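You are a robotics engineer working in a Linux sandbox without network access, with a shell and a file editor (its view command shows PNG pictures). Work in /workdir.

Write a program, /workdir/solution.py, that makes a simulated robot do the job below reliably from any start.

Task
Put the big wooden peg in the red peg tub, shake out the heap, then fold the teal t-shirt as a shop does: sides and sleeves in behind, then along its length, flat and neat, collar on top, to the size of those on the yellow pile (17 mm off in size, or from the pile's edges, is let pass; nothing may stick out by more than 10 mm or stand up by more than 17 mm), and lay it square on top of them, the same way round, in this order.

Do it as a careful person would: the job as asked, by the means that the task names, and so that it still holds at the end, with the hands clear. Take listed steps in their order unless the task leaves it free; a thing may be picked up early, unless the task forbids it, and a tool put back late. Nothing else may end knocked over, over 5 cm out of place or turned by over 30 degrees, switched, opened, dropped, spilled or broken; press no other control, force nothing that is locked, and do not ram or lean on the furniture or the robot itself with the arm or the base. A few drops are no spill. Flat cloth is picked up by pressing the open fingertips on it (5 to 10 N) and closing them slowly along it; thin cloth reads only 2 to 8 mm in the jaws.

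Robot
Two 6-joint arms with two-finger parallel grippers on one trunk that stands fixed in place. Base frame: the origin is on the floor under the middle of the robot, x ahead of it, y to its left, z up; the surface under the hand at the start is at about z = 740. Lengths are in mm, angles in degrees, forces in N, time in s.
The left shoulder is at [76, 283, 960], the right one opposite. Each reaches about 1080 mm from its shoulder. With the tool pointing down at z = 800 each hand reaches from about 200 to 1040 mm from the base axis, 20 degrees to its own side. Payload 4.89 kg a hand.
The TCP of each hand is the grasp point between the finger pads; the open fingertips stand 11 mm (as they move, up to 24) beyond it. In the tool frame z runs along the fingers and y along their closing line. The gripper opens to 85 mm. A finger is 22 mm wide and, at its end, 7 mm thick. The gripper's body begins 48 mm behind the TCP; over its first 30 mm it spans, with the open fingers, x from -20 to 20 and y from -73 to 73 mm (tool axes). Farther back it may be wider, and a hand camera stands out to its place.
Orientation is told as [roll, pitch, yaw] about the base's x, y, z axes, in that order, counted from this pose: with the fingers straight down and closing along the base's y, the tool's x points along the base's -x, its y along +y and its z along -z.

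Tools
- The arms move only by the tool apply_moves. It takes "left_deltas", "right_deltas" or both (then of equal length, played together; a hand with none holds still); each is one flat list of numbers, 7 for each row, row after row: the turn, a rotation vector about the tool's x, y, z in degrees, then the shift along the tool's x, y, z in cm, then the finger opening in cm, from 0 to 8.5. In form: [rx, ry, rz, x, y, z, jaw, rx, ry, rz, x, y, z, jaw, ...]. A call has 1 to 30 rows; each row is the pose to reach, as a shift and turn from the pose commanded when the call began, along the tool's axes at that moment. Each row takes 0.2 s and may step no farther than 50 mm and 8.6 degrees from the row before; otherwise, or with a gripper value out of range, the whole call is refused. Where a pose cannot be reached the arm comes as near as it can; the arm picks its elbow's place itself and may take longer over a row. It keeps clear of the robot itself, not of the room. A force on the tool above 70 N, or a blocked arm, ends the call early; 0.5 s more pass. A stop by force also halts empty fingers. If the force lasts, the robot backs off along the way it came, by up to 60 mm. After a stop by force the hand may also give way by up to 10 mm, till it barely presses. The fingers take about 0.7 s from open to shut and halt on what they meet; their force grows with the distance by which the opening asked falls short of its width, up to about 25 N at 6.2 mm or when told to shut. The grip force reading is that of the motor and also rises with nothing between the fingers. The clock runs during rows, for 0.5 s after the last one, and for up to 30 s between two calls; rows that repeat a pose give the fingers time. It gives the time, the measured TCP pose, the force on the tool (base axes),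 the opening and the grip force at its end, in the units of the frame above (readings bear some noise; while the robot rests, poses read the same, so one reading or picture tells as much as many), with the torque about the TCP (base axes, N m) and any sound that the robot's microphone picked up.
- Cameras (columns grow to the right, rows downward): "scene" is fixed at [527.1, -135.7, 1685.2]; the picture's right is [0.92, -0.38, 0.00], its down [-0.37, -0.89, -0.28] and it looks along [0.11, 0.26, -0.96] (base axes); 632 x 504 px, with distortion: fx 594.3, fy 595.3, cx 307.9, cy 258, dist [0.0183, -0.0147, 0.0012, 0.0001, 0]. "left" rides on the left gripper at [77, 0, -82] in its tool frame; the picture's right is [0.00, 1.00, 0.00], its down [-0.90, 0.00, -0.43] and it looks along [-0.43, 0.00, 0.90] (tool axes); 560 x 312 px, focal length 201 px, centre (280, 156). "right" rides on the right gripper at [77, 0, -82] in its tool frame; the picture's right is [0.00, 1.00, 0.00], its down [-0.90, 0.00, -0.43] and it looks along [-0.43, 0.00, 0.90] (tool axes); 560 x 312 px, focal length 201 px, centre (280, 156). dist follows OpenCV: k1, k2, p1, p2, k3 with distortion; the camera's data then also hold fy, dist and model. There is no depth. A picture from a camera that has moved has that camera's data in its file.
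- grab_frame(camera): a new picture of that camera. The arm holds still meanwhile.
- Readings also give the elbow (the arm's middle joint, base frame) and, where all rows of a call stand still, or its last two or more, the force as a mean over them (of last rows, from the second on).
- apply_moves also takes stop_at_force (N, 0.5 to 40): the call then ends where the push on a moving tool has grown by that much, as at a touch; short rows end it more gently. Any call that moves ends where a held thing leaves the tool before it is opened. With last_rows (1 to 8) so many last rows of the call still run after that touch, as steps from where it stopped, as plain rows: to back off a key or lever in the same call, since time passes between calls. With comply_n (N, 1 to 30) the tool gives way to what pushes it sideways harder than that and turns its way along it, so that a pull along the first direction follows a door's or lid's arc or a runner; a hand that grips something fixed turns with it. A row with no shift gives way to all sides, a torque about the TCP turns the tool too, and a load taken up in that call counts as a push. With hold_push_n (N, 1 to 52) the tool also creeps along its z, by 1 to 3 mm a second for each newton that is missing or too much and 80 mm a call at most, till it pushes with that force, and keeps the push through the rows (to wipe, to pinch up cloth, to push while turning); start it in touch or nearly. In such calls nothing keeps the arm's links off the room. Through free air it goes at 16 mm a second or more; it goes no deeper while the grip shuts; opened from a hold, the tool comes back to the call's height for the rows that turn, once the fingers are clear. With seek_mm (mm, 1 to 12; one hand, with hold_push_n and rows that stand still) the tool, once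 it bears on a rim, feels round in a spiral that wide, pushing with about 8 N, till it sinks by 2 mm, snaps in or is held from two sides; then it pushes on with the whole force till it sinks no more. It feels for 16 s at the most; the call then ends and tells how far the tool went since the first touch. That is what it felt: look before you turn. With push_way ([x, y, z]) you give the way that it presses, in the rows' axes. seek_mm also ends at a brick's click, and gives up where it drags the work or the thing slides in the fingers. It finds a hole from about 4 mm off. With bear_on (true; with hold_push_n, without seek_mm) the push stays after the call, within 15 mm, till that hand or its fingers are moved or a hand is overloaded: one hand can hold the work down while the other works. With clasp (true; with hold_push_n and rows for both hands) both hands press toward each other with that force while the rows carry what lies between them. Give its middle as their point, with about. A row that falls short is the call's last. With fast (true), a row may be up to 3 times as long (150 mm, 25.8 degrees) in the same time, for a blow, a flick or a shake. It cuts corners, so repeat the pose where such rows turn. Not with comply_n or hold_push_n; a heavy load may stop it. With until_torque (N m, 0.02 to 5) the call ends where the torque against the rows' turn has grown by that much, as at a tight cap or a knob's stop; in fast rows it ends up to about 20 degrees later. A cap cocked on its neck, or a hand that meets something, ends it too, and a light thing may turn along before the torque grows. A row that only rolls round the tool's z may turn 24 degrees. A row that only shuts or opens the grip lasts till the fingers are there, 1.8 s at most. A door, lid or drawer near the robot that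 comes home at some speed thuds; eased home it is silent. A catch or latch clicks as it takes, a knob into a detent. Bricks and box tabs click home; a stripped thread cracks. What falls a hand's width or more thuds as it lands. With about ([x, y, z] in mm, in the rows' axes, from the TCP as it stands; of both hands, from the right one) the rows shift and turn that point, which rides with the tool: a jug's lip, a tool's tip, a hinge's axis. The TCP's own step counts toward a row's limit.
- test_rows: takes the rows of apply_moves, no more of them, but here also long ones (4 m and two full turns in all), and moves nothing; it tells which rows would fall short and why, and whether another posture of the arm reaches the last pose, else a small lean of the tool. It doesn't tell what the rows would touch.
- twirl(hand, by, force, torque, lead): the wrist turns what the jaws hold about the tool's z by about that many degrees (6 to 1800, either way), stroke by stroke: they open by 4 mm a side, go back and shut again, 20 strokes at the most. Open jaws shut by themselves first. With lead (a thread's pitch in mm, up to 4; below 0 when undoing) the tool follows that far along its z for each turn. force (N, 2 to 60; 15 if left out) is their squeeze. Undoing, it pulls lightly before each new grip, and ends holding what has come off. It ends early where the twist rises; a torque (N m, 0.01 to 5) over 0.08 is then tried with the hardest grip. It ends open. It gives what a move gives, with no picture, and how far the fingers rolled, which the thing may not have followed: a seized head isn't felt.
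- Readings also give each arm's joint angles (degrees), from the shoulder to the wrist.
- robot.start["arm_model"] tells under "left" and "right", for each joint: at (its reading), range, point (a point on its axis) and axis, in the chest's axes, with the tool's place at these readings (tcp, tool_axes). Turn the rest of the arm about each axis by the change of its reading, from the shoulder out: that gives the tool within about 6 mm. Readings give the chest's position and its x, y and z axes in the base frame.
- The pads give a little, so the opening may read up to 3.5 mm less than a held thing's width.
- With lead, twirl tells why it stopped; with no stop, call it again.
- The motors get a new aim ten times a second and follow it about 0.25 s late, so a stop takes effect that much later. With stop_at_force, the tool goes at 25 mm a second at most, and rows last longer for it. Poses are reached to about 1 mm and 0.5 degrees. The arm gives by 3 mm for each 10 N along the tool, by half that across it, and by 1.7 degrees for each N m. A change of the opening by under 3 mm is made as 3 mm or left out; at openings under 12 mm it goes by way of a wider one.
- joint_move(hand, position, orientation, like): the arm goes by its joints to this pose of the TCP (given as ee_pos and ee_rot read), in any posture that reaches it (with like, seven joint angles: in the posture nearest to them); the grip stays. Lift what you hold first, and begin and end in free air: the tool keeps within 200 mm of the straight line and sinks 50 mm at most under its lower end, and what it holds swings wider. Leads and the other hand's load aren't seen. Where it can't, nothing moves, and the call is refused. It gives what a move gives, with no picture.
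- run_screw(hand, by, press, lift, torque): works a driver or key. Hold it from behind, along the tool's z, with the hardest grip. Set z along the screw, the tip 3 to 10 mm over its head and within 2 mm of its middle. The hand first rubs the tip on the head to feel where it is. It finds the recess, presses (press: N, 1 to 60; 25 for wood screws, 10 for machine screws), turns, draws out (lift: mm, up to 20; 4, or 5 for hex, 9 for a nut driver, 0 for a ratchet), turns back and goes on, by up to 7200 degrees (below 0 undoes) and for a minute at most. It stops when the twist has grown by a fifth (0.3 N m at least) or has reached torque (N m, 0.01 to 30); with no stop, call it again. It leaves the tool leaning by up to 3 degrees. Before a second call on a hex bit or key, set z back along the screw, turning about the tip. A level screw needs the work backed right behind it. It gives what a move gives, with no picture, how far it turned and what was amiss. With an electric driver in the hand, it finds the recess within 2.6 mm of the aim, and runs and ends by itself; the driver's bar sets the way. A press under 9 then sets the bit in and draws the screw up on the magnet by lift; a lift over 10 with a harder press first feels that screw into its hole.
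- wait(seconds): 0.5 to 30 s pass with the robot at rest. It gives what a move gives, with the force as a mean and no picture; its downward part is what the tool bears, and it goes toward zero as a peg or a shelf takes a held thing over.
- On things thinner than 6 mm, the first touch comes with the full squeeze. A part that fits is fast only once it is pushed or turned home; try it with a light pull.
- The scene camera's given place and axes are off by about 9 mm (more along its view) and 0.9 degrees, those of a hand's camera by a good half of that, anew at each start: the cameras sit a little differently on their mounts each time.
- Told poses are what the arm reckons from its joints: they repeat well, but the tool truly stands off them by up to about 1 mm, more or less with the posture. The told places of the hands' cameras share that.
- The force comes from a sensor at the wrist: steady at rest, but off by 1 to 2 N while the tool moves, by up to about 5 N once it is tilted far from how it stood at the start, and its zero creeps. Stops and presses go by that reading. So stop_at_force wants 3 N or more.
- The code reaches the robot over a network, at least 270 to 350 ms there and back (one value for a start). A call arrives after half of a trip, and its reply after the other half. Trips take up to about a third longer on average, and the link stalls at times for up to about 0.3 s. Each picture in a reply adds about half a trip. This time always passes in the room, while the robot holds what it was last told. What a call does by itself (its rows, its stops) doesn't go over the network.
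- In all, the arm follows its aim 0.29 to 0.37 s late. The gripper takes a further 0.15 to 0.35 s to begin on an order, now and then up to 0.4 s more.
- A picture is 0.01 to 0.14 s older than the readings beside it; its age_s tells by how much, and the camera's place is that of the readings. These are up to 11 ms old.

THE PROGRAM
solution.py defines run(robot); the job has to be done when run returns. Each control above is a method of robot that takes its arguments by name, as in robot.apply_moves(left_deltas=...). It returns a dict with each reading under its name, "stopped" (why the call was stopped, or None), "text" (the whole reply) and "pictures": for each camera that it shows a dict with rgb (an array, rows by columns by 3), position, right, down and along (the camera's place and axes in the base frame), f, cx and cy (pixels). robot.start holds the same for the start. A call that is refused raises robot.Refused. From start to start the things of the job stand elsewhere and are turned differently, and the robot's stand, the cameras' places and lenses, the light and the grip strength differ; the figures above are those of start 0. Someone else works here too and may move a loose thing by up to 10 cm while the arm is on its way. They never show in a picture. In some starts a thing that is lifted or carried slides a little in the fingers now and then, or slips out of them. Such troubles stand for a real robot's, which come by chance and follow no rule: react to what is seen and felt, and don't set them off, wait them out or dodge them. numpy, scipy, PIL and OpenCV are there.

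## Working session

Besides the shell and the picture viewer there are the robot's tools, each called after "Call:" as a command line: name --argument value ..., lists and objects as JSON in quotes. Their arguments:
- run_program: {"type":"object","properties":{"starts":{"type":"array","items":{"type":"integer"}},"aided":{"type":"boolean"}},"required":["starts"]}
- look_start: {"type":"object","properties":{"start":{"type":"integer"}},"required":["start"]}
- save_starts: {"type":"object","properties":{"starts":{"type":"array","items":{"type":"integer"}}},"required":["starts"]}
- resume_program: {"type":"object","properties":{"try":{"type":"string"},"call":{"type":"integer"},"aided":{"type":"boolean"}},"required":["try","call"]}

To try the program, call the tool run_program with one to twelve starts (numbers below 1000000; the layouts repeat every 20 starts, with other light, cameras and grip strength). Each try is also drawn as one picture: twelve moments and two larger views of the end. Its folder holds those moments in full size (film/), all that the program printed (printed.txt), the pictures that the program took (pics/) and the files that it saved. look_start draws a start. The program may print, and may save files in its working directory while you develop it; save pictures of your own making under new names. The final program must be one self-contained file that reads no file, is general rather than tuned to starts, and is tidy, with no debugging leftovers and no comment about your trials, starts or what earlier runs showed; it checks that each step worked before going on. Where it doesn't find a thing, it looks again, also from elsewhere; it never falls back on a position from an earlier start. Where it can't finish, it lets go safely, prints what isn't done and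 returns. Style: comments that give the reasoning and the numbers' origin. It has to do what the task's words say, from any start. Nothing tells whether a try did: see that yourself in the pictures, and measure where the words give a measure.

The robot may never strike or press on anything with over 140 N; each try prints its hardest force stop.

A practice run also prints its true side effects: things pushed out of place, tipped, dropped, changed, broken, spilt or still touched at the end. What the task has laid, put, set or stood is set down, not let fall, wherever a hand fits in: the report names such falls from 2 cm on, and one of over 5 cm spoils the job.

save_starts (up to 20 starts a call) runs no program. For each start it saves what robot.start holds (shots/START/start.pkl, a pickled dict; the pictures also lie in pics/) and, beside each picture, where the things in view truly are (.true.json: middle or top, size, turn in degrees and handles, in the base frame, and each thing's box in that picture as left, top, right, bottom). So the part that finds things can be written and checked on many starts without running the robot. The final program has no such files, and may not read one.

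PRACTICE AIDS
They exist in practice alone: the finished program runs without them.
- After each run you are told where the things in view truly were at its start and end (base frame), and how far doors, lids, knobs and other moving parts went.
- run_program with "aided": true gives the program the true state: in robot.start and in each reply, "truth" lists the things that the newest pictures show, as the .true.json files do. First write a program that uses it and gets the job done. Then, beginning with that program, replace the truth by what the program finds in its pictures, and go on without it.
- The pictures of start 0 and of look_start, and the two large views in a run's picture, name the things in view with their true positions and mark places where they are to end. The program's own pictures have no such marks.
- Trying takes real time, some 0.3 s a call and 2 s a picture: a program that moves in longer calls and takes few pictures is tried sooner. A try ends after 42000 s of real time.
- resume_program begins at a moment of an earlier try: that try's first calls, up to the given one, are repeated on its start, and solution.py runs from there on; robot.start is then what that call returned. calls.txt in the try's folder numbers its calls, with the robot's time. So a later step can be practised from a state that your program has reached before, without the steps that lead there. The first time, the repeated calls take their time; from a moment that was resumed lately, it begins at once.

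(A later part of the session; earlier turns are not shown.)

Call:
run_program --starts '[376,377,378,379,380,381,382,383,384,385,386,390]'

```text
start 376: the program ran to its end; ended at 316 s after 126 calls; force stops 0; side effects: none; picture: runs/035_start376/film.png
truly, at the start (base frame, mm): big wooden peg middle [497.0, 289.0, 748.0], turned -69.0 degrees; tub top [646.0, 469.0, 744.0], turned -64.0 degrees; teal t-shirt middle [641.0, 58.0, 772.0], its own corners (two of the hem, then the upper outer ends) [[645.0, -21.0, 741.0], [637.0, 51.0, 741.0], [739.0, 107.0, 741.0], [564.0, 3.0, 741.0]], the middle of its top edge [663.0, 142.0, 745.0], 20% lying open; red peg tub middle [646.0, 469.0, 760.0], turned -64.0 degrees; folded yellow t-shirt middle [637.0, -271.0, 781.0], turned -71.0 degrees; folded yellow t-shirt middle [634.0, -278.0, 760.0], turned -74.0 degrees; airing board middle [637.0, -276.0, 745.0], turned -72.0 degrees
truly, at the end (base frame, mm): big wooden peg middle [646.0, 468.0, 752.0], turned -154.0 degrees; tub top [646.0, 469.0, 744.0], turned -64.0 degrees; teal t-shirt middle [627.0, -278.0, 806.0], its own corners (two of the hem, then the upper outer ends) [[690.0, -205.0, 801.0], [687.0, -272.0, 798.0], [639.0, -228.0, 809.0], [679.0, -296.0, 807.0]], the middle of its top edge [740.0, -236.0, 793.0], 29% lying open; folded yellow t-shirt middle [637.0, -271.0, 781.0], turned -71.0 degrees; folded yellow t-shirt middle [634.0, -278.0, 760.0], turned -74.0 degrees; airing board middle [637.0, -276.0, 745.0], turned -72.0 degrees; red peg tub middle [646.0, 469.0, 760.0], turned -64.0 degrees
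The shirt lies on the pile, 234 by 197 mm: 6 mm off in size, 8 mm off the pile's edges, 8 mm sticking out, 10 mm standing up.

start 377: the program ran to its end; ended at 332 s after 133 calls; force stops 0; side effects: none; picture: runs/035_start377/film.png
truly, at the start (base frame, mm): big wooden peg middle [502.0, 260.0, 748.0], turned 26.0 degrees; tub top [650.0, 463.0, 744.0], turned -118.0 degrees; teal t-shirt middle [641.0, 58.0, 772.0], its own corners (two of the hem, then the upper outer ends) [[645.0, -21.0, 741.0], [637.0, 51.0, 741.0], [739.0, 107.0, 741.0], [564.0, 3.0, 741.0]], the middle of its top edge [663.0, 142.0, 745.0], 20% lying open; red peg tub middle [650.0, 463.0, 760.0], turned -118.0 degrees; folded yellow t-shirt middle [673.0, -226.0, 781.0], turned -82.0 degrees; folded yellow t-shirt middle [669.0, -232.0, 760.0], turned -85.0 degrees; airing board middle [673.0, -231.0, 745.0], turned -84.0 degrees
truly, at the end (base frame, mm): big wooden peg middle [650.0, 465.0, 752.0], turned -28.0 degrees; tub top [650.0, 463.0, 744.0], turned -118.0 degrees; teal t-shirt middle [655.0, -227.0, 805.0], its own corners (two of the hem, then the upper outer ends) [[721.0, -159.0, 793.0], [742.0, -279.0, 793.0], [675.0, -171.0, 815.0], [706.0, -261.0, 809.0]], the middle of its top edge [780.0, -216.0, 793.0], 29% lying open; folded yellow t-shirt middle [674.0, -226.0, 781.0], turned -82.0 degrees; folded yellow t-shirt middle [669.0, -232.0, 760.0], turned -85.0 degrees; red peg tub middle [650.0, 463.0, 760.0], turned -118.0 degrees; airing board middle [673.0, -231.0, 745.0], turned -84.0 degrees
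The shirt lies on the pile, 238 by 191 mm: 4 mm off in size, 2 mm off the pile's edges, 3 mm sticking out, 10 mm standing up.

start 378: the program ran to its end; ended at 318 s after 127 calls; force stops 0; side effects: none; picture: runs/035_start378/film.png
truly, at the start (base frame, mm): big wooden peg middle [560.0, 277.0, 748.0], turned -84.0 degrees; tub top [692.0, 484.0, 744.0], turned -101.0 degrees; teal t-shirt middle [709.0, 52.0, 772.0], its own corners (two of the hem, then the upper outer ends) [[705.0, 131.0, 741.0], [713.0, 59.0, 741.0], [611.0, 2.0, 741.0], [786.0, 107.0, 741.0]], the middle of its top edge [687.0, -32.0, 745.0], 20% lying open; folded yellow t-shirt middle [690.0, -202.0, 781.0], turned -100.0 degrees; red peg tub middle [692.0, 484.0, 760.0], turned -101.0 degrees; folded yellow t-shirt middle [683.0, -207.0, 760.0], turned -103.0 degrees; airing board middle [688.0, -207.0, 745.0], turned -101.0 degrees
truly, at the end (base frame, mm): big wooden peg middle [691.0, 484.0, 752.0], turned -11.0 degrees; tub top [692.0, 484.0, 744.0], turned -101.0 degrees; teal t-shirt middle [679.0, -201.0, 805.0], its own corners (two of the hem, then the upper outer ends) [[763.0, -185.0, 799.0], [736.0, -248.0, 802.0], [702.0, -185.0, 807.0], [704.0, -270.0, 802.0]], the middle of its top edge [791.0, -207.0, 793.0], 28% lying open; folded yellow t-shirt middle [690.0, -203.0, 781.0], turned -100.0 degrees; folded yellow t-shirt middle [684.0, -207.0, 760.0], turned -103.0 degrees; airing board middle [688.0, -207.0, 745.0], turned -101.0 degrees; red peg tub middle [692.0, 484.0, 760.0], turned -101.0 degrees
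The shirt lies on the pile, 231 by 191 mm: 1 mm off in size, 2 mm off the pile's edges, 1 mm sticking out, 14 mm standing up.

start 379: the program ran to its end; ended at 348 s after 139 calls; force stops 0; side effects: none; picture: runs/035_start379/film.png
truly, at the start (base frame, mm): big wooden peg middle [619.0, 162.0, 748.0], turned -83.0 degrees; tub top [762.0, 360.0, 744.0], turned -118.0 degrees; teal t-shirt middle [759.0, -48.0, 772.0], its own corners (two of the hem, then the upper outer ends) [[755.0, 31.0, 741.0], [763.0, -41.0, 741.0], [661.0, -98.0, 741.0], [836.0, 7.0, 741.0]], the middle of its top edge [737.0, -132.0, 745.0], 20% lying open; folded yellow t-shirt middle [755.0, -327.0, 781.0], turned -58.0 degrees; red peg tub middle [762.0, 360.0, 760.0], turned -118.0 degrees; folded yellow t-shirt middle [753.0, -335.0, 760.0], turned -61.0 degrees; airing board middle [756.0, -332.0, 745.0], turned -59.0 degrees
truly, at the end (base frame, mm): big wooden peg middle [766.0, 359.0, 752.0], turned -29.0 degrees; tub top [762.0, 360.0, 744.0], turned -118.0 degrees; teal t-shirt middle [742.0, -325.0, 806.0], its own corners (two of the hem, then the upper outer ends) [[789.0, -270.0, 805.0], [822.0, -306.0, 802.0], [774.0, -307.0, 812.0], [801.0, -351.0, 804.0]], the middle of its top edge [827.0, -273.0, 793.0], 28% lying open; folded yellow t-shirt middle [755.0, -327.0, 781.0], turned -58.0 degrees; folded yellow t-shirt middle [753.0, -335.0, 760.0], turned -61.0 degrees; red peg tub middle [762.0, 360.0, 760.0], turned -118.0 degrees; airing board middle [756.0, -332.0, 745.0], turned -59.0 degrees
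The shirt lies on the pile, 223 by 201 mm: 10 mm off in size, 10 mm off the pile's edges, 4 mm sticking out, 14 mm standing up.

start 380: the program ran to its end; ended at 610 s after 241 calls; force stops 0; side effects: none; picture: runs/035_start380/film.png
truly, at the start (base frame, mm): big wooden peg middle [618.0, 34.0, 748.0], turned -111.0 degrees; tub top [664.0, 274.0, 744.0], turned -102.0 degrees; teal t-shirt middle [741.0, -142.0, 772.0], its own corners (two of the hem, then the upper outer ends) [[745.0, -221.0, 741.0], [736.0, -149.0, 741.0], [839.0, -93.0, 741.0], [664.0, -197.0, 741.0]], the middle of its top edge [763.0, -58.0, 745.0], 20% lying open; folded yellow t-shirt middle [703.0, -410.0, 781.0], turned -80.0 degrees; folded yellow t-shirt middle [699.0, -417.0, 760.0], turned -83.0 degrees; airing board middle [703.0, -415.0, 745.0], turned -81.0 degrees; red peg tub middle [664.0, 274.0, 760.0], turned -102.0 degrees
truly, at the end (base frame, mm): big wooden peg middle [661.0, 275.0, 752.0], turned 168.0 degrees; tub top [664.0, 274.0, 744.0], turned -102.0 degrees; teal t-shirt middle [688.0, -401.0, 805.0], its own corners (two of the hem, then the upper outer ends) [[767.0, -366.0, 800.0], [755.0, -411.0, 805.0], [751.0, -397.0, 809.0], [753.0, -368.0, 803.0]], the middle of its top edge [801.0, -392.0, 794.0], 28% lying open; red peg tub middle [664.0, 274.0, 760.0], turned -102.0 degrees; folded yellow t-shirt middle [704.0, -410.0, 781.0], turned -80.0 degrees; folded yellow t-shirt middle [699.0, -417.0, 760.0], turned -83.0 degrees; airing board middle [703.0, -415.0, 745.0], turned -81.0 degrees
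Starting over with the shirt, as the folded shirt is not neat enough: 12 mm off in size, 17 mm off the pile's edges, 2 mm sticking out, 8 mm standing up.
The shirt lies on the pile, 229 by 189 mm: 1 mm off in size, 6 mm off the pile's edges, 4 mm sticking out, 8 mm standing up.

start 381: the program ran to its end; ended at 318 s after 127 calls; force stops 0; side effects: none; picture: runs/035_start381/film.png
truly, at the start (base frame, mm): big wooden peg middle [571.0, 235.0, 748.0], turned 60.0 degrees; tub top [701.0, 423.0, 744.0], turned -68.0 degrees; teal t-shirt middle [709.0, 2.0, 772.0], its own corners (two of the hem, then the upper outer ends) [[705.0, 81.0, 741.0], [713.0, 9.0, 741.0], [611.0, -48.0, 741.0], [786.0, 57.0, 741.0]], the middle of its top edge [687.0, -82.0, 745.0], 20% lying open; red peg tub middle [701.0, 423.0, 760.0], turned -68.0 degrees; folded yellow t-shirt middle [683.0, -363.0, 781.0], turned -100.0 degrees; folded yellow t-shirt middle [677.0, -368.0, 760.0], turned -103.0 degrees; airing board middle [681.0, -368.0, 745.0], turned -102.0 degrees
truly, at the end (base frame, mm): big wooden peg middle [701.0, 424.0, 752.0], turned 22.0 degrees; tub top [701.0, 423.0, 744.0], turned -68.0 degrees; teal t-shirt middle [667.0, -360.0, 806.0], its own corners (two of the hem, then the upper outer ends) [[747.0, -370.0, 804.0], [739.0, -399.0, 801.0], [709.0, -361.0, 815.0], [686.0, -430.0, 801.0]], the middle of its top edge [782.0, -383.0, 793.0], 27% lying open; folded yellow t-shirt middle [683.0, -363.0, 781.0], turned -100.0 degrees; folded yellow t-shirt middle [677.0, -368.0, 760.0], turned -103.0 degrees; airing board middle [681.0, -368.0, 745.0], turned -102.0 degrees; red peg tub middle [701.0, 423.0, 760.0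], turned -68.0 degrees
The shirt lies on the pile, 228 by 182 mm: 6 mm off in size, 4 mm off the pile's edges, 4 mm sticking out, 8 mm standing up.

start 382: the program ran to its end; ended at 449 s after 178 calls; force stops 0; side effects: none; picture: runs/035_start382/film.png
truly, at the start (base frame, mm): big wooden peg middle [476.0, 229.0, 748.0], turned -119.0 degrees; tub top [551.0, 404.0, 744.0], turned -89.0 degrees; teal t-shirt middle [609.0, 2.0, 772.0], its own corners (two of the hem, then the upper outer ends) [[605.0, 81.0, 741.0], [613.0, 9.0, 741.0], [511.0, -48.0, 741.0], [686.0, 57.0, 741.0]], the middle of its top edge [587.0, -82.0, 745.0], 20% lying open; folded yellow t-shirt middle [555.0, -330.0, 781.0], turned -77.0 degrees; red peg tub middle [551.0, 404.0, 760.0], turned -89.0 degrees; folded yellow t-shirt middle [551.0, -337.0, 760.0], turned -79.0 degrees; airing board middle [555.0, -335.0, 745.0], turned -78.0 degrees
truly, at the end (base frame, mm): big wooden peg middle [550.0, 403.0, 752.0], turned 180.0 degrees; tub top [551.0, 404.0, 744.0], turned -89.0 degrees; teal t-shirt middle [547.0, -335.0, 805.0], its own corners (two of the hem, then the upper outer ends) [[608.0, -291.0, 802.0], [627.0, -361.0, 799.0], [580.0, -310.0, 811.0], [605.0, -305.0, 809.0]], the middle of its top edge [638.0, -312.0, 793.0], 28% lying open; folded yellow t-shirt middle [556.0, -329.0, 781.0], turned -77.0 degrees; folded yellow t-shirt middle [552.0, -337.0, 760.0], turned -79.0 degrees; red peg tub middle [551.0, 404.0, 760.0], turned -89.0 degrees; airing board middle [555.0, -335.0, 745.0], turned -78.0 degrees
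The shirt lies on the pile, 231 by 189 mm: 1 mm off in size, 6 mm off the pile's edges, 1 mm sticking out, 12 mm standing up.

start 383: the program ran to its end; ended at 318 s after 125 calls; force stops 0; side effects: none; picture: runs/035_start383/film.png
truly, at the start (base frame, mm): big wooden peg middle [420.0, 135.0, 748.0], turned -65.0 degrees; tub top [453.0, 322.0, 744.0], turned -95.0 degrees; teal t-shirt middle [541.0, -92.0, 772.0], its own corners (two of the hem, then the upper outer ends) [[545.0, -171.0, 741.0], [536.0, -99.0, 741.0], [639.0, -43.0, 741.0], [464.0, -147.0, 741.0]], the middle of its top edge [563.0, -8.0, 745.0], 20% lying open; red peg tub middle [453.0, 322.0, 760.0], turned -95.0 degrees
truly, at the end (base frame, mm): big wooden peg middle [455.0, 322.0, 752.0], turned -4.0 degrees; tub top [453.0, 322.0, 744.0], turned -95.0 degrees; teal t-shirt middle [546.0, -477.0, 805.0], its own corners (two of the hem, then the upper outer ends) [[638.0, -467.0, 795.0], [616.0, -529.0, 797.0], [574.0, -447.0, 807.0], [570.0, -541.0, 803.0]], the middle of its top edge [665.0, -514.0, 793.0], 28% lying open; red peg tub middle [453.0, 322.0, 760.0], turned -95.0 degrees; folded yellow t-shirt middle [557.0, -484.0, 781.0], turned -106.0 degrees; folded yellow t-shirt middle [550.0, -488.0, 760.0], turned -109.0 degrees; airing board middle [554.0, -488.0, 745.0], turned -108.0 degrees
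The shirt lies on the pile, 234 by 181 mm: 8 mm off in size, 7 mm off the pile's edges, 2 mm sticking out, 14 mm standing up.

start 384: the program ran to its end; ended at 593 s after 231 calls; force stops 0; side effects: none; picture: runs/035_start384/film.png
truly, at the start (base frame, mm): big wooden peg middle [591.0, 243.0, 748.0], turned -85.0 degrees; tub top [667.0, 390.0, 744.0], turned -107.0 degrees; teal t-shirt middle [741.0, 8.0, 772.0], its own corners (two of the hem, then the upper outer ends) [[745.0, -71.0, 741.0], [737.0, 1.0, 741.0], [839.0, 57.0, 741.0], [664.0, -47.0, 741.0]], the middle of its top edge [763.0, 92.0, 745.0], 20% lying open; red peg tub middle [667.0, 390.0, 760.0], turned -107.0 degrees; folded yellow t-shirt middle [785.0, -275.0, 781.0], turned -65.0 degrees
truly, at the end (base frame, mm): big wooden peg middle [670.0, 390.0, 752.0], turned -17.0 degrees; tub top [667.0, 390.0, 744.0], turned -107.0 degrees; teal t-shirt middle [770.0, -289.0, 804.0], its own corners (two of the hem, then the upper outer ends) [[819.0, -230.0, 798.0], [858.0, -294.0, 797.0], [791.0, -280.0, 813.0], [835.0, -327.0, 802.0]], the middle of its top edge [877.0, -225.0, 793.0], 29% lying open; red peg tub middle [667.0, 390.0, 760.0], turned -107.0 degrees; folded yellow t-shirt middle [786.0, -275.0, 781.0], turned -65.0 degrees; folded yellow t-shirt middle [783.0, -282.0, 760.0], turned -68.0 degrees
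Starting over with the shirt, as the folded shirt is not neat enough: 15 mm off in size, 15 mm off the pile's edges, 6 mm sticking out, 8 mm standing up.
The shirt lies on the pile, 236 by 190 mm: 3 mm off in size, 6 mm off the pile's edges, 2 mm sticking out, 14 mm standing up.

start 385: the program ran to its end; ended at 327 s after 131 calls; force stops 0; side effects: none; picture: runs/035_start385/film.png
truly, at the start (base frame, mm): big wooden peg middle [634.0, 290.0, 748.0], turned -114.0 degrees; tub top [712.0, 475.0, 744.0], turned -101.0 degrees; teal t-shirt middle [759.0, 52.0, 772.0], its own corners (two of the hem, then the upper outer ends) [[755.0, 131.0, 741.0], [763.0, 59.0, 741.0], [661.0, 2.0, 741.0], [836.0, 107.0, 741.0]], the middle of its top edge [737.0, -32.0, 745.0], 20% lying open; red peg tub middle [712.0, 475.0, 760.0], turned -101.0 degrees; folded yellow t-shirt middle [725.0, -249.0, 781.0], turned -65.0 degrees; folded yellow t-shirt middle [722.0, -256.0, 760.0], turned -67.0 degrees; airing board middle [726.0, -254.0, 745.0], turned -66.0 degrees
truly, at the end (base frame, mm): big wooden peg middle [709.0, 476.0, 752.0], turned 169.0 degrees; tub top [712.0, 475.0, 744.0], turned -101.0 degrees; teal t-shirt middle [714.0, -261.0, 805.0], its own corners (two of the hem, then the upper outer ends) [[785.0, -206.0, 801.0], [790.0, -255.0, 805.0], [748.0, -230.0, 816.0], [765.0, -306.0, 800.0]], the middle of its top edge [819.0, -211.0, 793.0], 27% lying open; folded yellow t-shirt middle [725.0, -248.0, 781.0], turned -65.0 degrees; folded yellow t-shirt middle [722.0, -256.0, 760.0], turned -67.0 degrees; airing board middle [726.0, -254.0, 745.0], turned -66.0 degrees; red peg tub middle [712.0, 475.0, 760.0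], turned -101.0 degrees
The shirt lies on the pile, 230 by 180 mm: 8 mm off in size, 4 mm off the pile's edges, 1 mm sticking out, 8 mm standing up.

start 386: the program ran to its end; ended at 1345 s after 513 calls; force stops 0; side effects: none; picture: runs/035_start386/film.png
truly, at the start (base frame, mm): big wooden peg middle [445.0, 244.0, 748.0], turned -87.0 degrees; tub top [519.0, 401.0, 744.0], turned -91.0 degrees; teal t-shirt middle [559.0, 2.0, 772.0], its own corners (two of the hem, then the upper outer ends) [[555.0, 81.0, 741.0], [563.0, 9.0, 741.0], [461.0, -48.0, 741.0], [636.0, 57.0, 741.0]], the middle of its top edge [537.0, -82.0, 745.0], 20% lying open; red peg tub middle [519.0, 401.0, 760.0], turned -91.0 degrees; folded yellow t-shirt middle [536.0, -334.0, 781.0], turned -68.0 degrees; folded yellow t-shirt middle [533.0, -342.0, 760.0], turned -71.0 degrees; airing board middle [536.0, -339.0, 745.0], turned -69.0 degrees
truly, at the end (base frame, mm): big wooden peg middle [522.0, 402.0, 752.0], turned -1.0 degrees; tub top [519.0, 401.0, 744.0], turned -91.0 degrees; teal t-shirt middle [518.0, -326.0, 805.0], its own corners (two of the hem, then the upper outer ends) [[571.0, -254.0, 798.0], [602.0, -327.0, 796.0], [553.0, -296.0, 817.0], [567.0, -265.0, 806.0]], the middle of its top edge [624.0, -279.0, 799.0], 29% lying open; folded yellow t-shirt middle [537.0, -334.0, 781.0], turned -68.0 degrees; folded yellow t-shirt middle [533.0, -342.0, 760.0], turned -71.0 degrees; airing board middle [537.0, -339.0, 745.0], turned -69.0 degrees; red peg tub middle [519.0, 401.0, 760.0], turned -91.0 degrees
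Starting over with the shirt, as the folded shirt is not neat enough: 16 mm off in size, 29 mm off the pile's edges, 12 mm sticking out, 22 mm standing up.
Starting over with the shirt, as the folded shirt is not neat enough: 7 mm off in size, 6 mm off the pile's edges, 3 mm sticking out, 16 mm standing up.
Starting over with the shirt, as the folded shirt is not neat enough: 18 mm off in size, 17 mm off the pile's edges, 3 mm sticking out, 8 mm standing up.
Not done: shake the shirt out, fold it and lay it on the pile (the folded shirt is not neat enough: 5 mm off in size, 16 mm off the pile's edges, 6 mm sticking out, 8 mm standing up).

start 390: the program ran to its end; ended at 721 s after 280 calls; force stops 0; side effects: none; picture: runs/035_start390/film.png
truly, at the start (base frame, mm): big wooden peg middle [537.0, 317.0, 748.0], turned 47.0 degrees; tub top [606.0, 442.0, 744.0], turned -103.0 degrees; teal t-shirt middle [659.0, 52.0, 772.0], its own corners (two of the hem, then the upper outer ends) [[655.0, 131.0, 741.0], [663.0, 59.0, 741.0], [561.0, 2.0, 741.0], [736.0, 107.0, 741.0]], the middle of its top edge [637.0, -32.0, 745.0], 20% lying open; folded yellow t-shirt middle [638.0, -216.0, 781.0], turned -88.0 degrees; red peg tub middle [606.0, 442.0, 760.0], turned -103.0 degrees; folded yellow t-shirt middle [633.0, -222.0, 760.0], turned -91.0 degrees; airing board middle [637.0, -221.0, 745.0], turned -89.0 degrees
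truly, at the end (base frame, mm): big wooden peg middle [606.0, 441.0, 752.0], turned -14.0 degrees; tub top [606.0, 442.0, 744.0], turned -103.0 degrees; teal t-shirt middle [628.0, -212.0, 805.0], its own corners (two of the hem, then the upper outer ends) [[687.0, -178.0, 804.0], [701.0, -258.0, 802.0], [668.0, -205.0, 815.0], [694.0, -193.0, 808.0]], the middle of its top edge [731.0, -209.0, 793.0], 29% lying open; folded yellow t-shirt middle [641.0, -216.0, 781.0], turned -88.0 degrees; red peg tub middle [606.0, 442.0, 760.0], turned -103.0 degrees; folded yellow t-shirt middle [635.0, -222.0, 760.0], turned -91.0 degrees; airing board middle [637.0, -221.0, 745.0], turned -89.0 degrees
Starting over with the shirt, as the folded shirt is not neat enough: 16 mm off in size, 15 mm off the pile's edges, 1 mm sticking out, 8 mm standing up.
The shirt lies on the pile, 226 by 197 mm: 8 mm off in size, 8 mm off the pile's edges, 4 mm sticking out, 8 mm standing up.
```

```bash
cd /workdir; cmp solution.py dev/final_035.txt && echo same; OMP_NUM_THREADS=1 timeout 575 python3 dev/fin.py 035 all 2>&1 | cut -c1-220 | tail -40
```

```text
same
376.0 233x196 top 36/28 far/left [124.  97.] near/right [-112. -108.] turn 4.6 meanW 187
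377.0 237x191 top 32/26 far/left [120.  95.] near/right [-116.  -98.] turn 2.6 meanW 186
378.0 230x190 top 40/28 far/left [115.  93.] near/right [-115.  -97.] turn -0.3 meanW 187
379.0 214x199 top 38/28 far/left [107. 104.] near/right [-106.  -99.] turn -3.6 meanW 194
379.1 222x201 top 40/26 far/left [115. 104.] near/right [-104. -101.] turn -3.7 meanW 195
380.0 222x177 top 36/30 far/left [110.  97.] near/right [-112.  -80.] turn -0.7 meanW 173
380.1 222x176 top 36/30 far/left [109.  97.] near/right [-113.  -80.] turn -0.7 meanW 172
380.2 220x186 top 34/26 far/left [103.  98.] near/right [-116.  -89.] turn -1.2 meanW 181
380.3 229x188 top 32/24 far/left [113.  98.] near/right [-114.  -92.] turn -2.0 meanW 182
381.0 228x181 top 32/26 far/left [114.  91.] near/right [-114.  -91.] turn -0.8 meanW 176
382.0 228x185 top 46/28 far/left [109.  81.] near/right [-117. -106.] turn -2.0 meanW 181
382.1 229x186 top 38/26 far/left [115.  81.] near/right [-114. -107.] turn -1.1 meanW 184
382.2 231x188 top 36/28 far/left [118.  83.] near/right [-113. -106.] turn -0.5 meanW 185
383.0 233x180 top 36/24 far/left [122.  88.] near/right [-111.  -92.] turn 1.2 meanW 177
384.0 243x208 top 38/32 far/left [124. 109.] near/right [-113. -105.] turn 4.3 meanW 198
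384.1 243x208 top 40/32 far/left [124. 108.] near/right [-113. -105.] turn 4.5 meanW 198
384.2 235x188 top 38/28 far/left [120.  98.] near/right [-117.  -94.] turn 2.6 meanW 186
385.0 229x179 top 37/26 far/left [114.  87.] near/right [-113.  -98.] turn -3.0 meanW 177
386.0 236x207 top 50/30 far/left [108. 123.] near/right [-115.  -94.] turn -6.7 meanW 202
386.1 235x206 top 50/30 far/left [109. 123.] near/right [-115.  -94.] turn -6.6 meanW 202
386.2 223x189 top 38/28 far/left [110.  99.] near/right [-114.  -90.] turn 0.3 meanW 186
386.3 225x193 top 38/24 far/left [113. 101.] near/right [-113.  -92.] turn 0.9 meanW 188
386.4 224x193 top 38/26 far/left [112. 101.] near/right [-113.  -92.] turn 0.5 meanW 188
386.5 230x207 top 36/28 far/left [114. 111.] near/right [-118.  -97.] turn 0.8 meanW 200
386.6 229x208 top 34/28 far/left [114. 111.] near/right [-117.  -97.] turn 1.1 meanW 200
386.7 234x196 top 32/26 far/left [117. 112.] near/right [-118.  -84.] turn 0.4 meanW 188
390.0 218x186 top 40/32 far/left [109.  82.] near/right [-110. -105.] turn 0.1 meanW 179
390.1 217x187 top 36/30 far/left [111.  83.] near/right [-107. -105.] turn -0.3 meanW 183
390.2 218x187 top 36/30 far/left [114.  81.] near/right [-104. -106.] turn 0.3 meanW 185
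390.3 218x188 top 34/30 far/left [113.  82.] near/right [-105. -106.] turn 0.3 meanW 185
390.4 223x196 top 38/30 far/left [103.  96.] near/right [-121. -101.] turn 1.2 meanW 190
390.5 224x196 top 32/26 far/left [106.  95.] near/right [-119. -102.] turn 1.0 meanW 191
```

View /workdir/v/a.png

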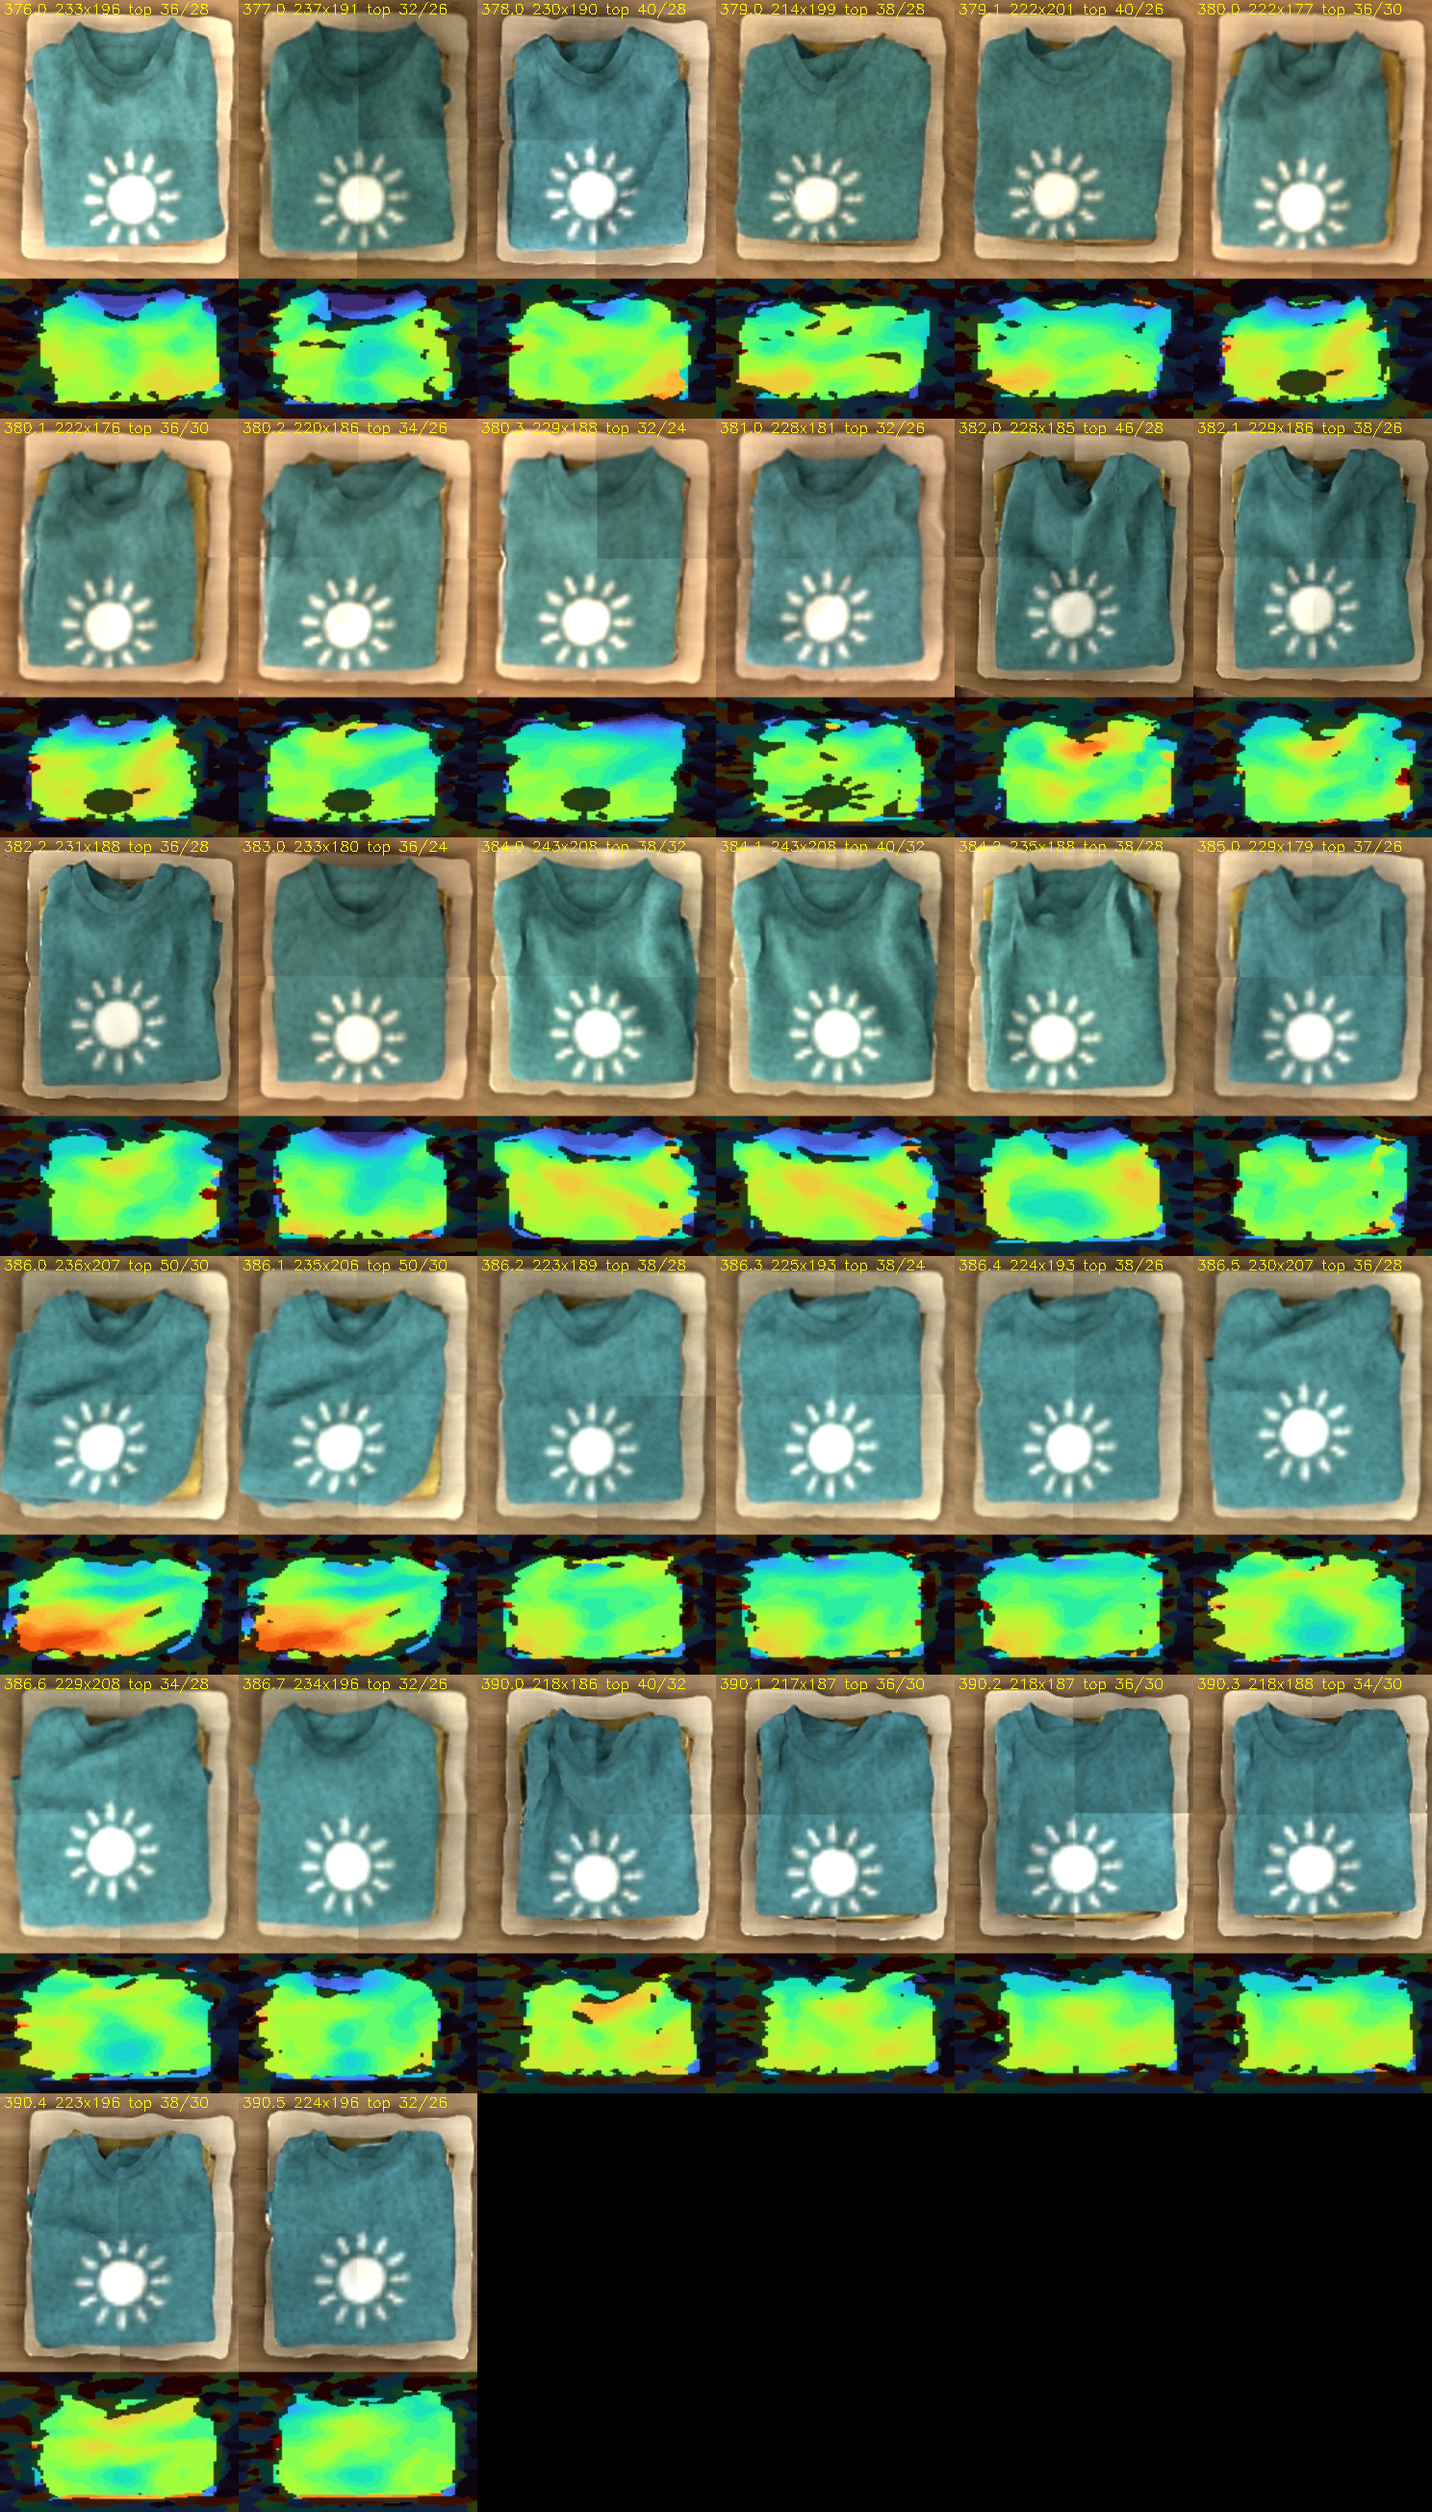

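```bash
cd /workdir; OMP_NUM_THREADS=1 timeout 500 python3 dev/looks.py 035 382 2>&1 | cut -c1-230 | tail; cmp solution.py runs/035_start390/solution.py && echo "solution.py is the file that ran"; grep -nE "DEV|open\(|imwrite|imread|pickle|truth|print\(" solution.py | cut -c1-170; grep -niE "#.*(trial|earlier run|start [0-9]|layout|batch)" solution.py; python3 -m pyflakes solution.py 2>&1 | head -5; head -24 solution.py
```

```text
382 #055 A27 hem None flat False 
382 #074 A99 hem 291 flat False 
382 #092 A135 hem 316 flat False (423, [[157.0, 156.0, 154.0, 155.0, 155.0, 153.0, 154.0], [149.0, 150.0, 150.0, 151.0, 153.0, 157.0, 160.0]], array([228., 169.]), 1.2, 3.2)
382 #107 A132 hem 301 flat True (408, [[162.0, 163.0, 163.0, 162.0, 159.0, 156.0, 153.0], [160.0, 161.0, 161.0, 163.0, 164.0, 158.0, 154.0]], array([247., 185.]), -87.0, -86.9)
382 #123 A137 hem 313 flat True (432, [[155.0, 154.0, 159.0, 156.0, 156.0, 156.0, 157.0], [158.0, 158.0, 158.0, 157.0, 157.0, 157.0, 157.0]], array([205., 199.]), 3.0, 2.6)
solution.py is the file that ran
1630:        print(f"The shirt lies on the pile, {packet.length:.0f} by {packet.width:.0f} mm: {report}.")
1652:                print(f"Starting over with the shirt, as {mishap}.")
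1675:        print(f"Not done: {'; '.join(undone)} ({trouble}).")
python3.13: No module named pyflakes
"""Puts the peg in its tub, then shakes the teal t-shirt out, folds it and lays it on the yellow pile.

Everything is found with the two hand cameras, which are calibrated first; heights are felt.
The shirt is shaken by its sleeves, which bares its hem, then by its hem, and drawn over the
table's edge so that it lies flat and face down. Its sides are folded in, its hem is folded up,
and the packet is taken by its shoulders and turned over onto the pile. Each step is checked;
where the shirt does not turn out well, it is shaken out and folded anew.

Lengths are in mm and angles in degrees, in the base frame unless a frame (u, v) is named.
"""
import math
from dataclasses import dataclass, field, replace
from functools import cached_property
from itertools import combinations, permutations, product

import cv2
import numpy as np
from scipy import ndimage, optimize
from scipy.spatial.transform import Rotation

HANDS = ("left", "right")
SIDE = {"left": 1.0, "right": -1.0}          # sign of y on each hand's own side
OTHER = {"left": "right", "right": "left"}
```

View /workdir/runs/035_start382/film.png

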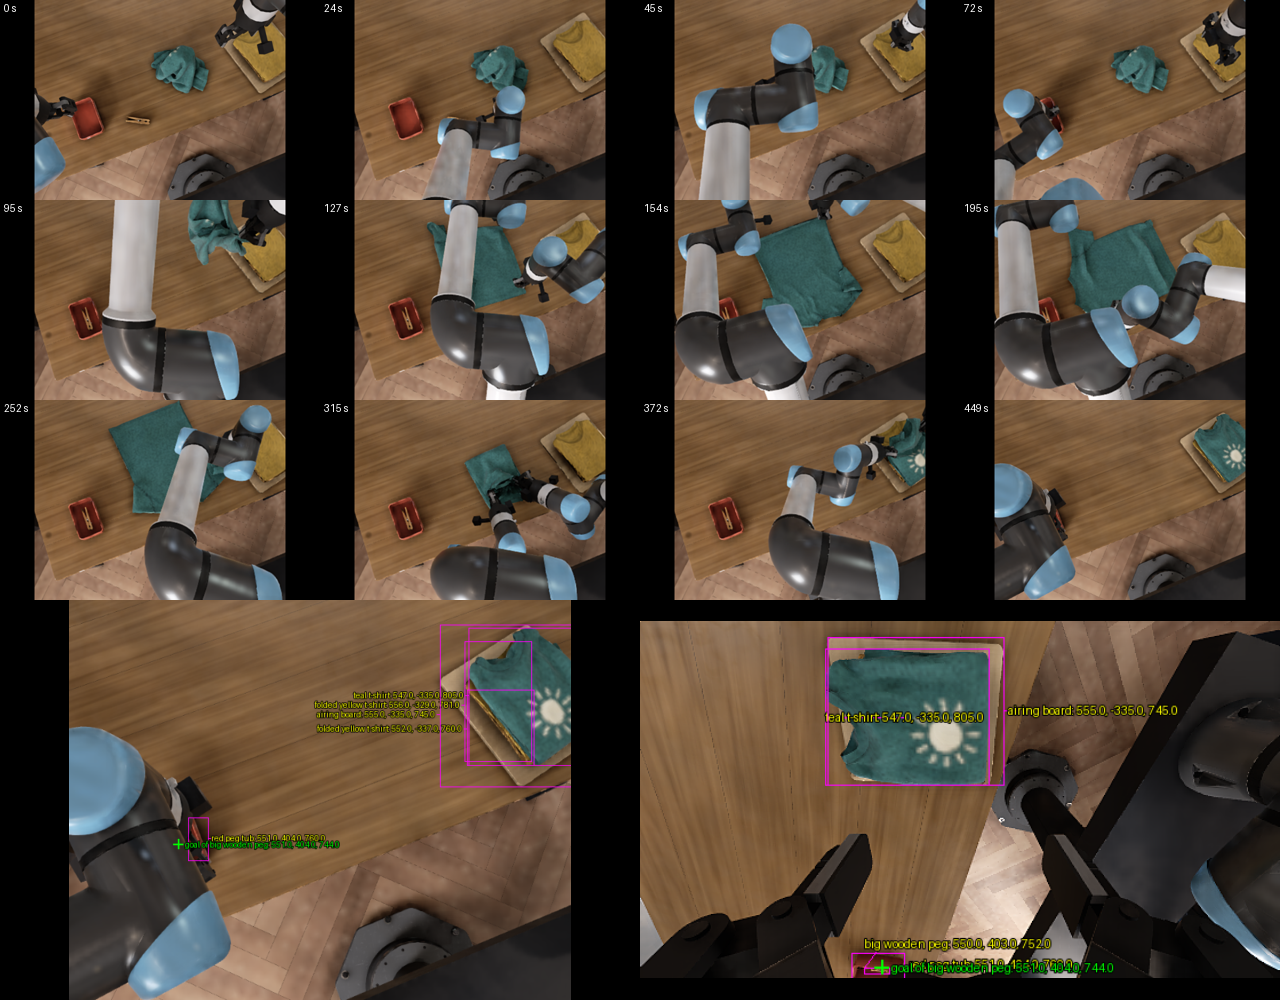

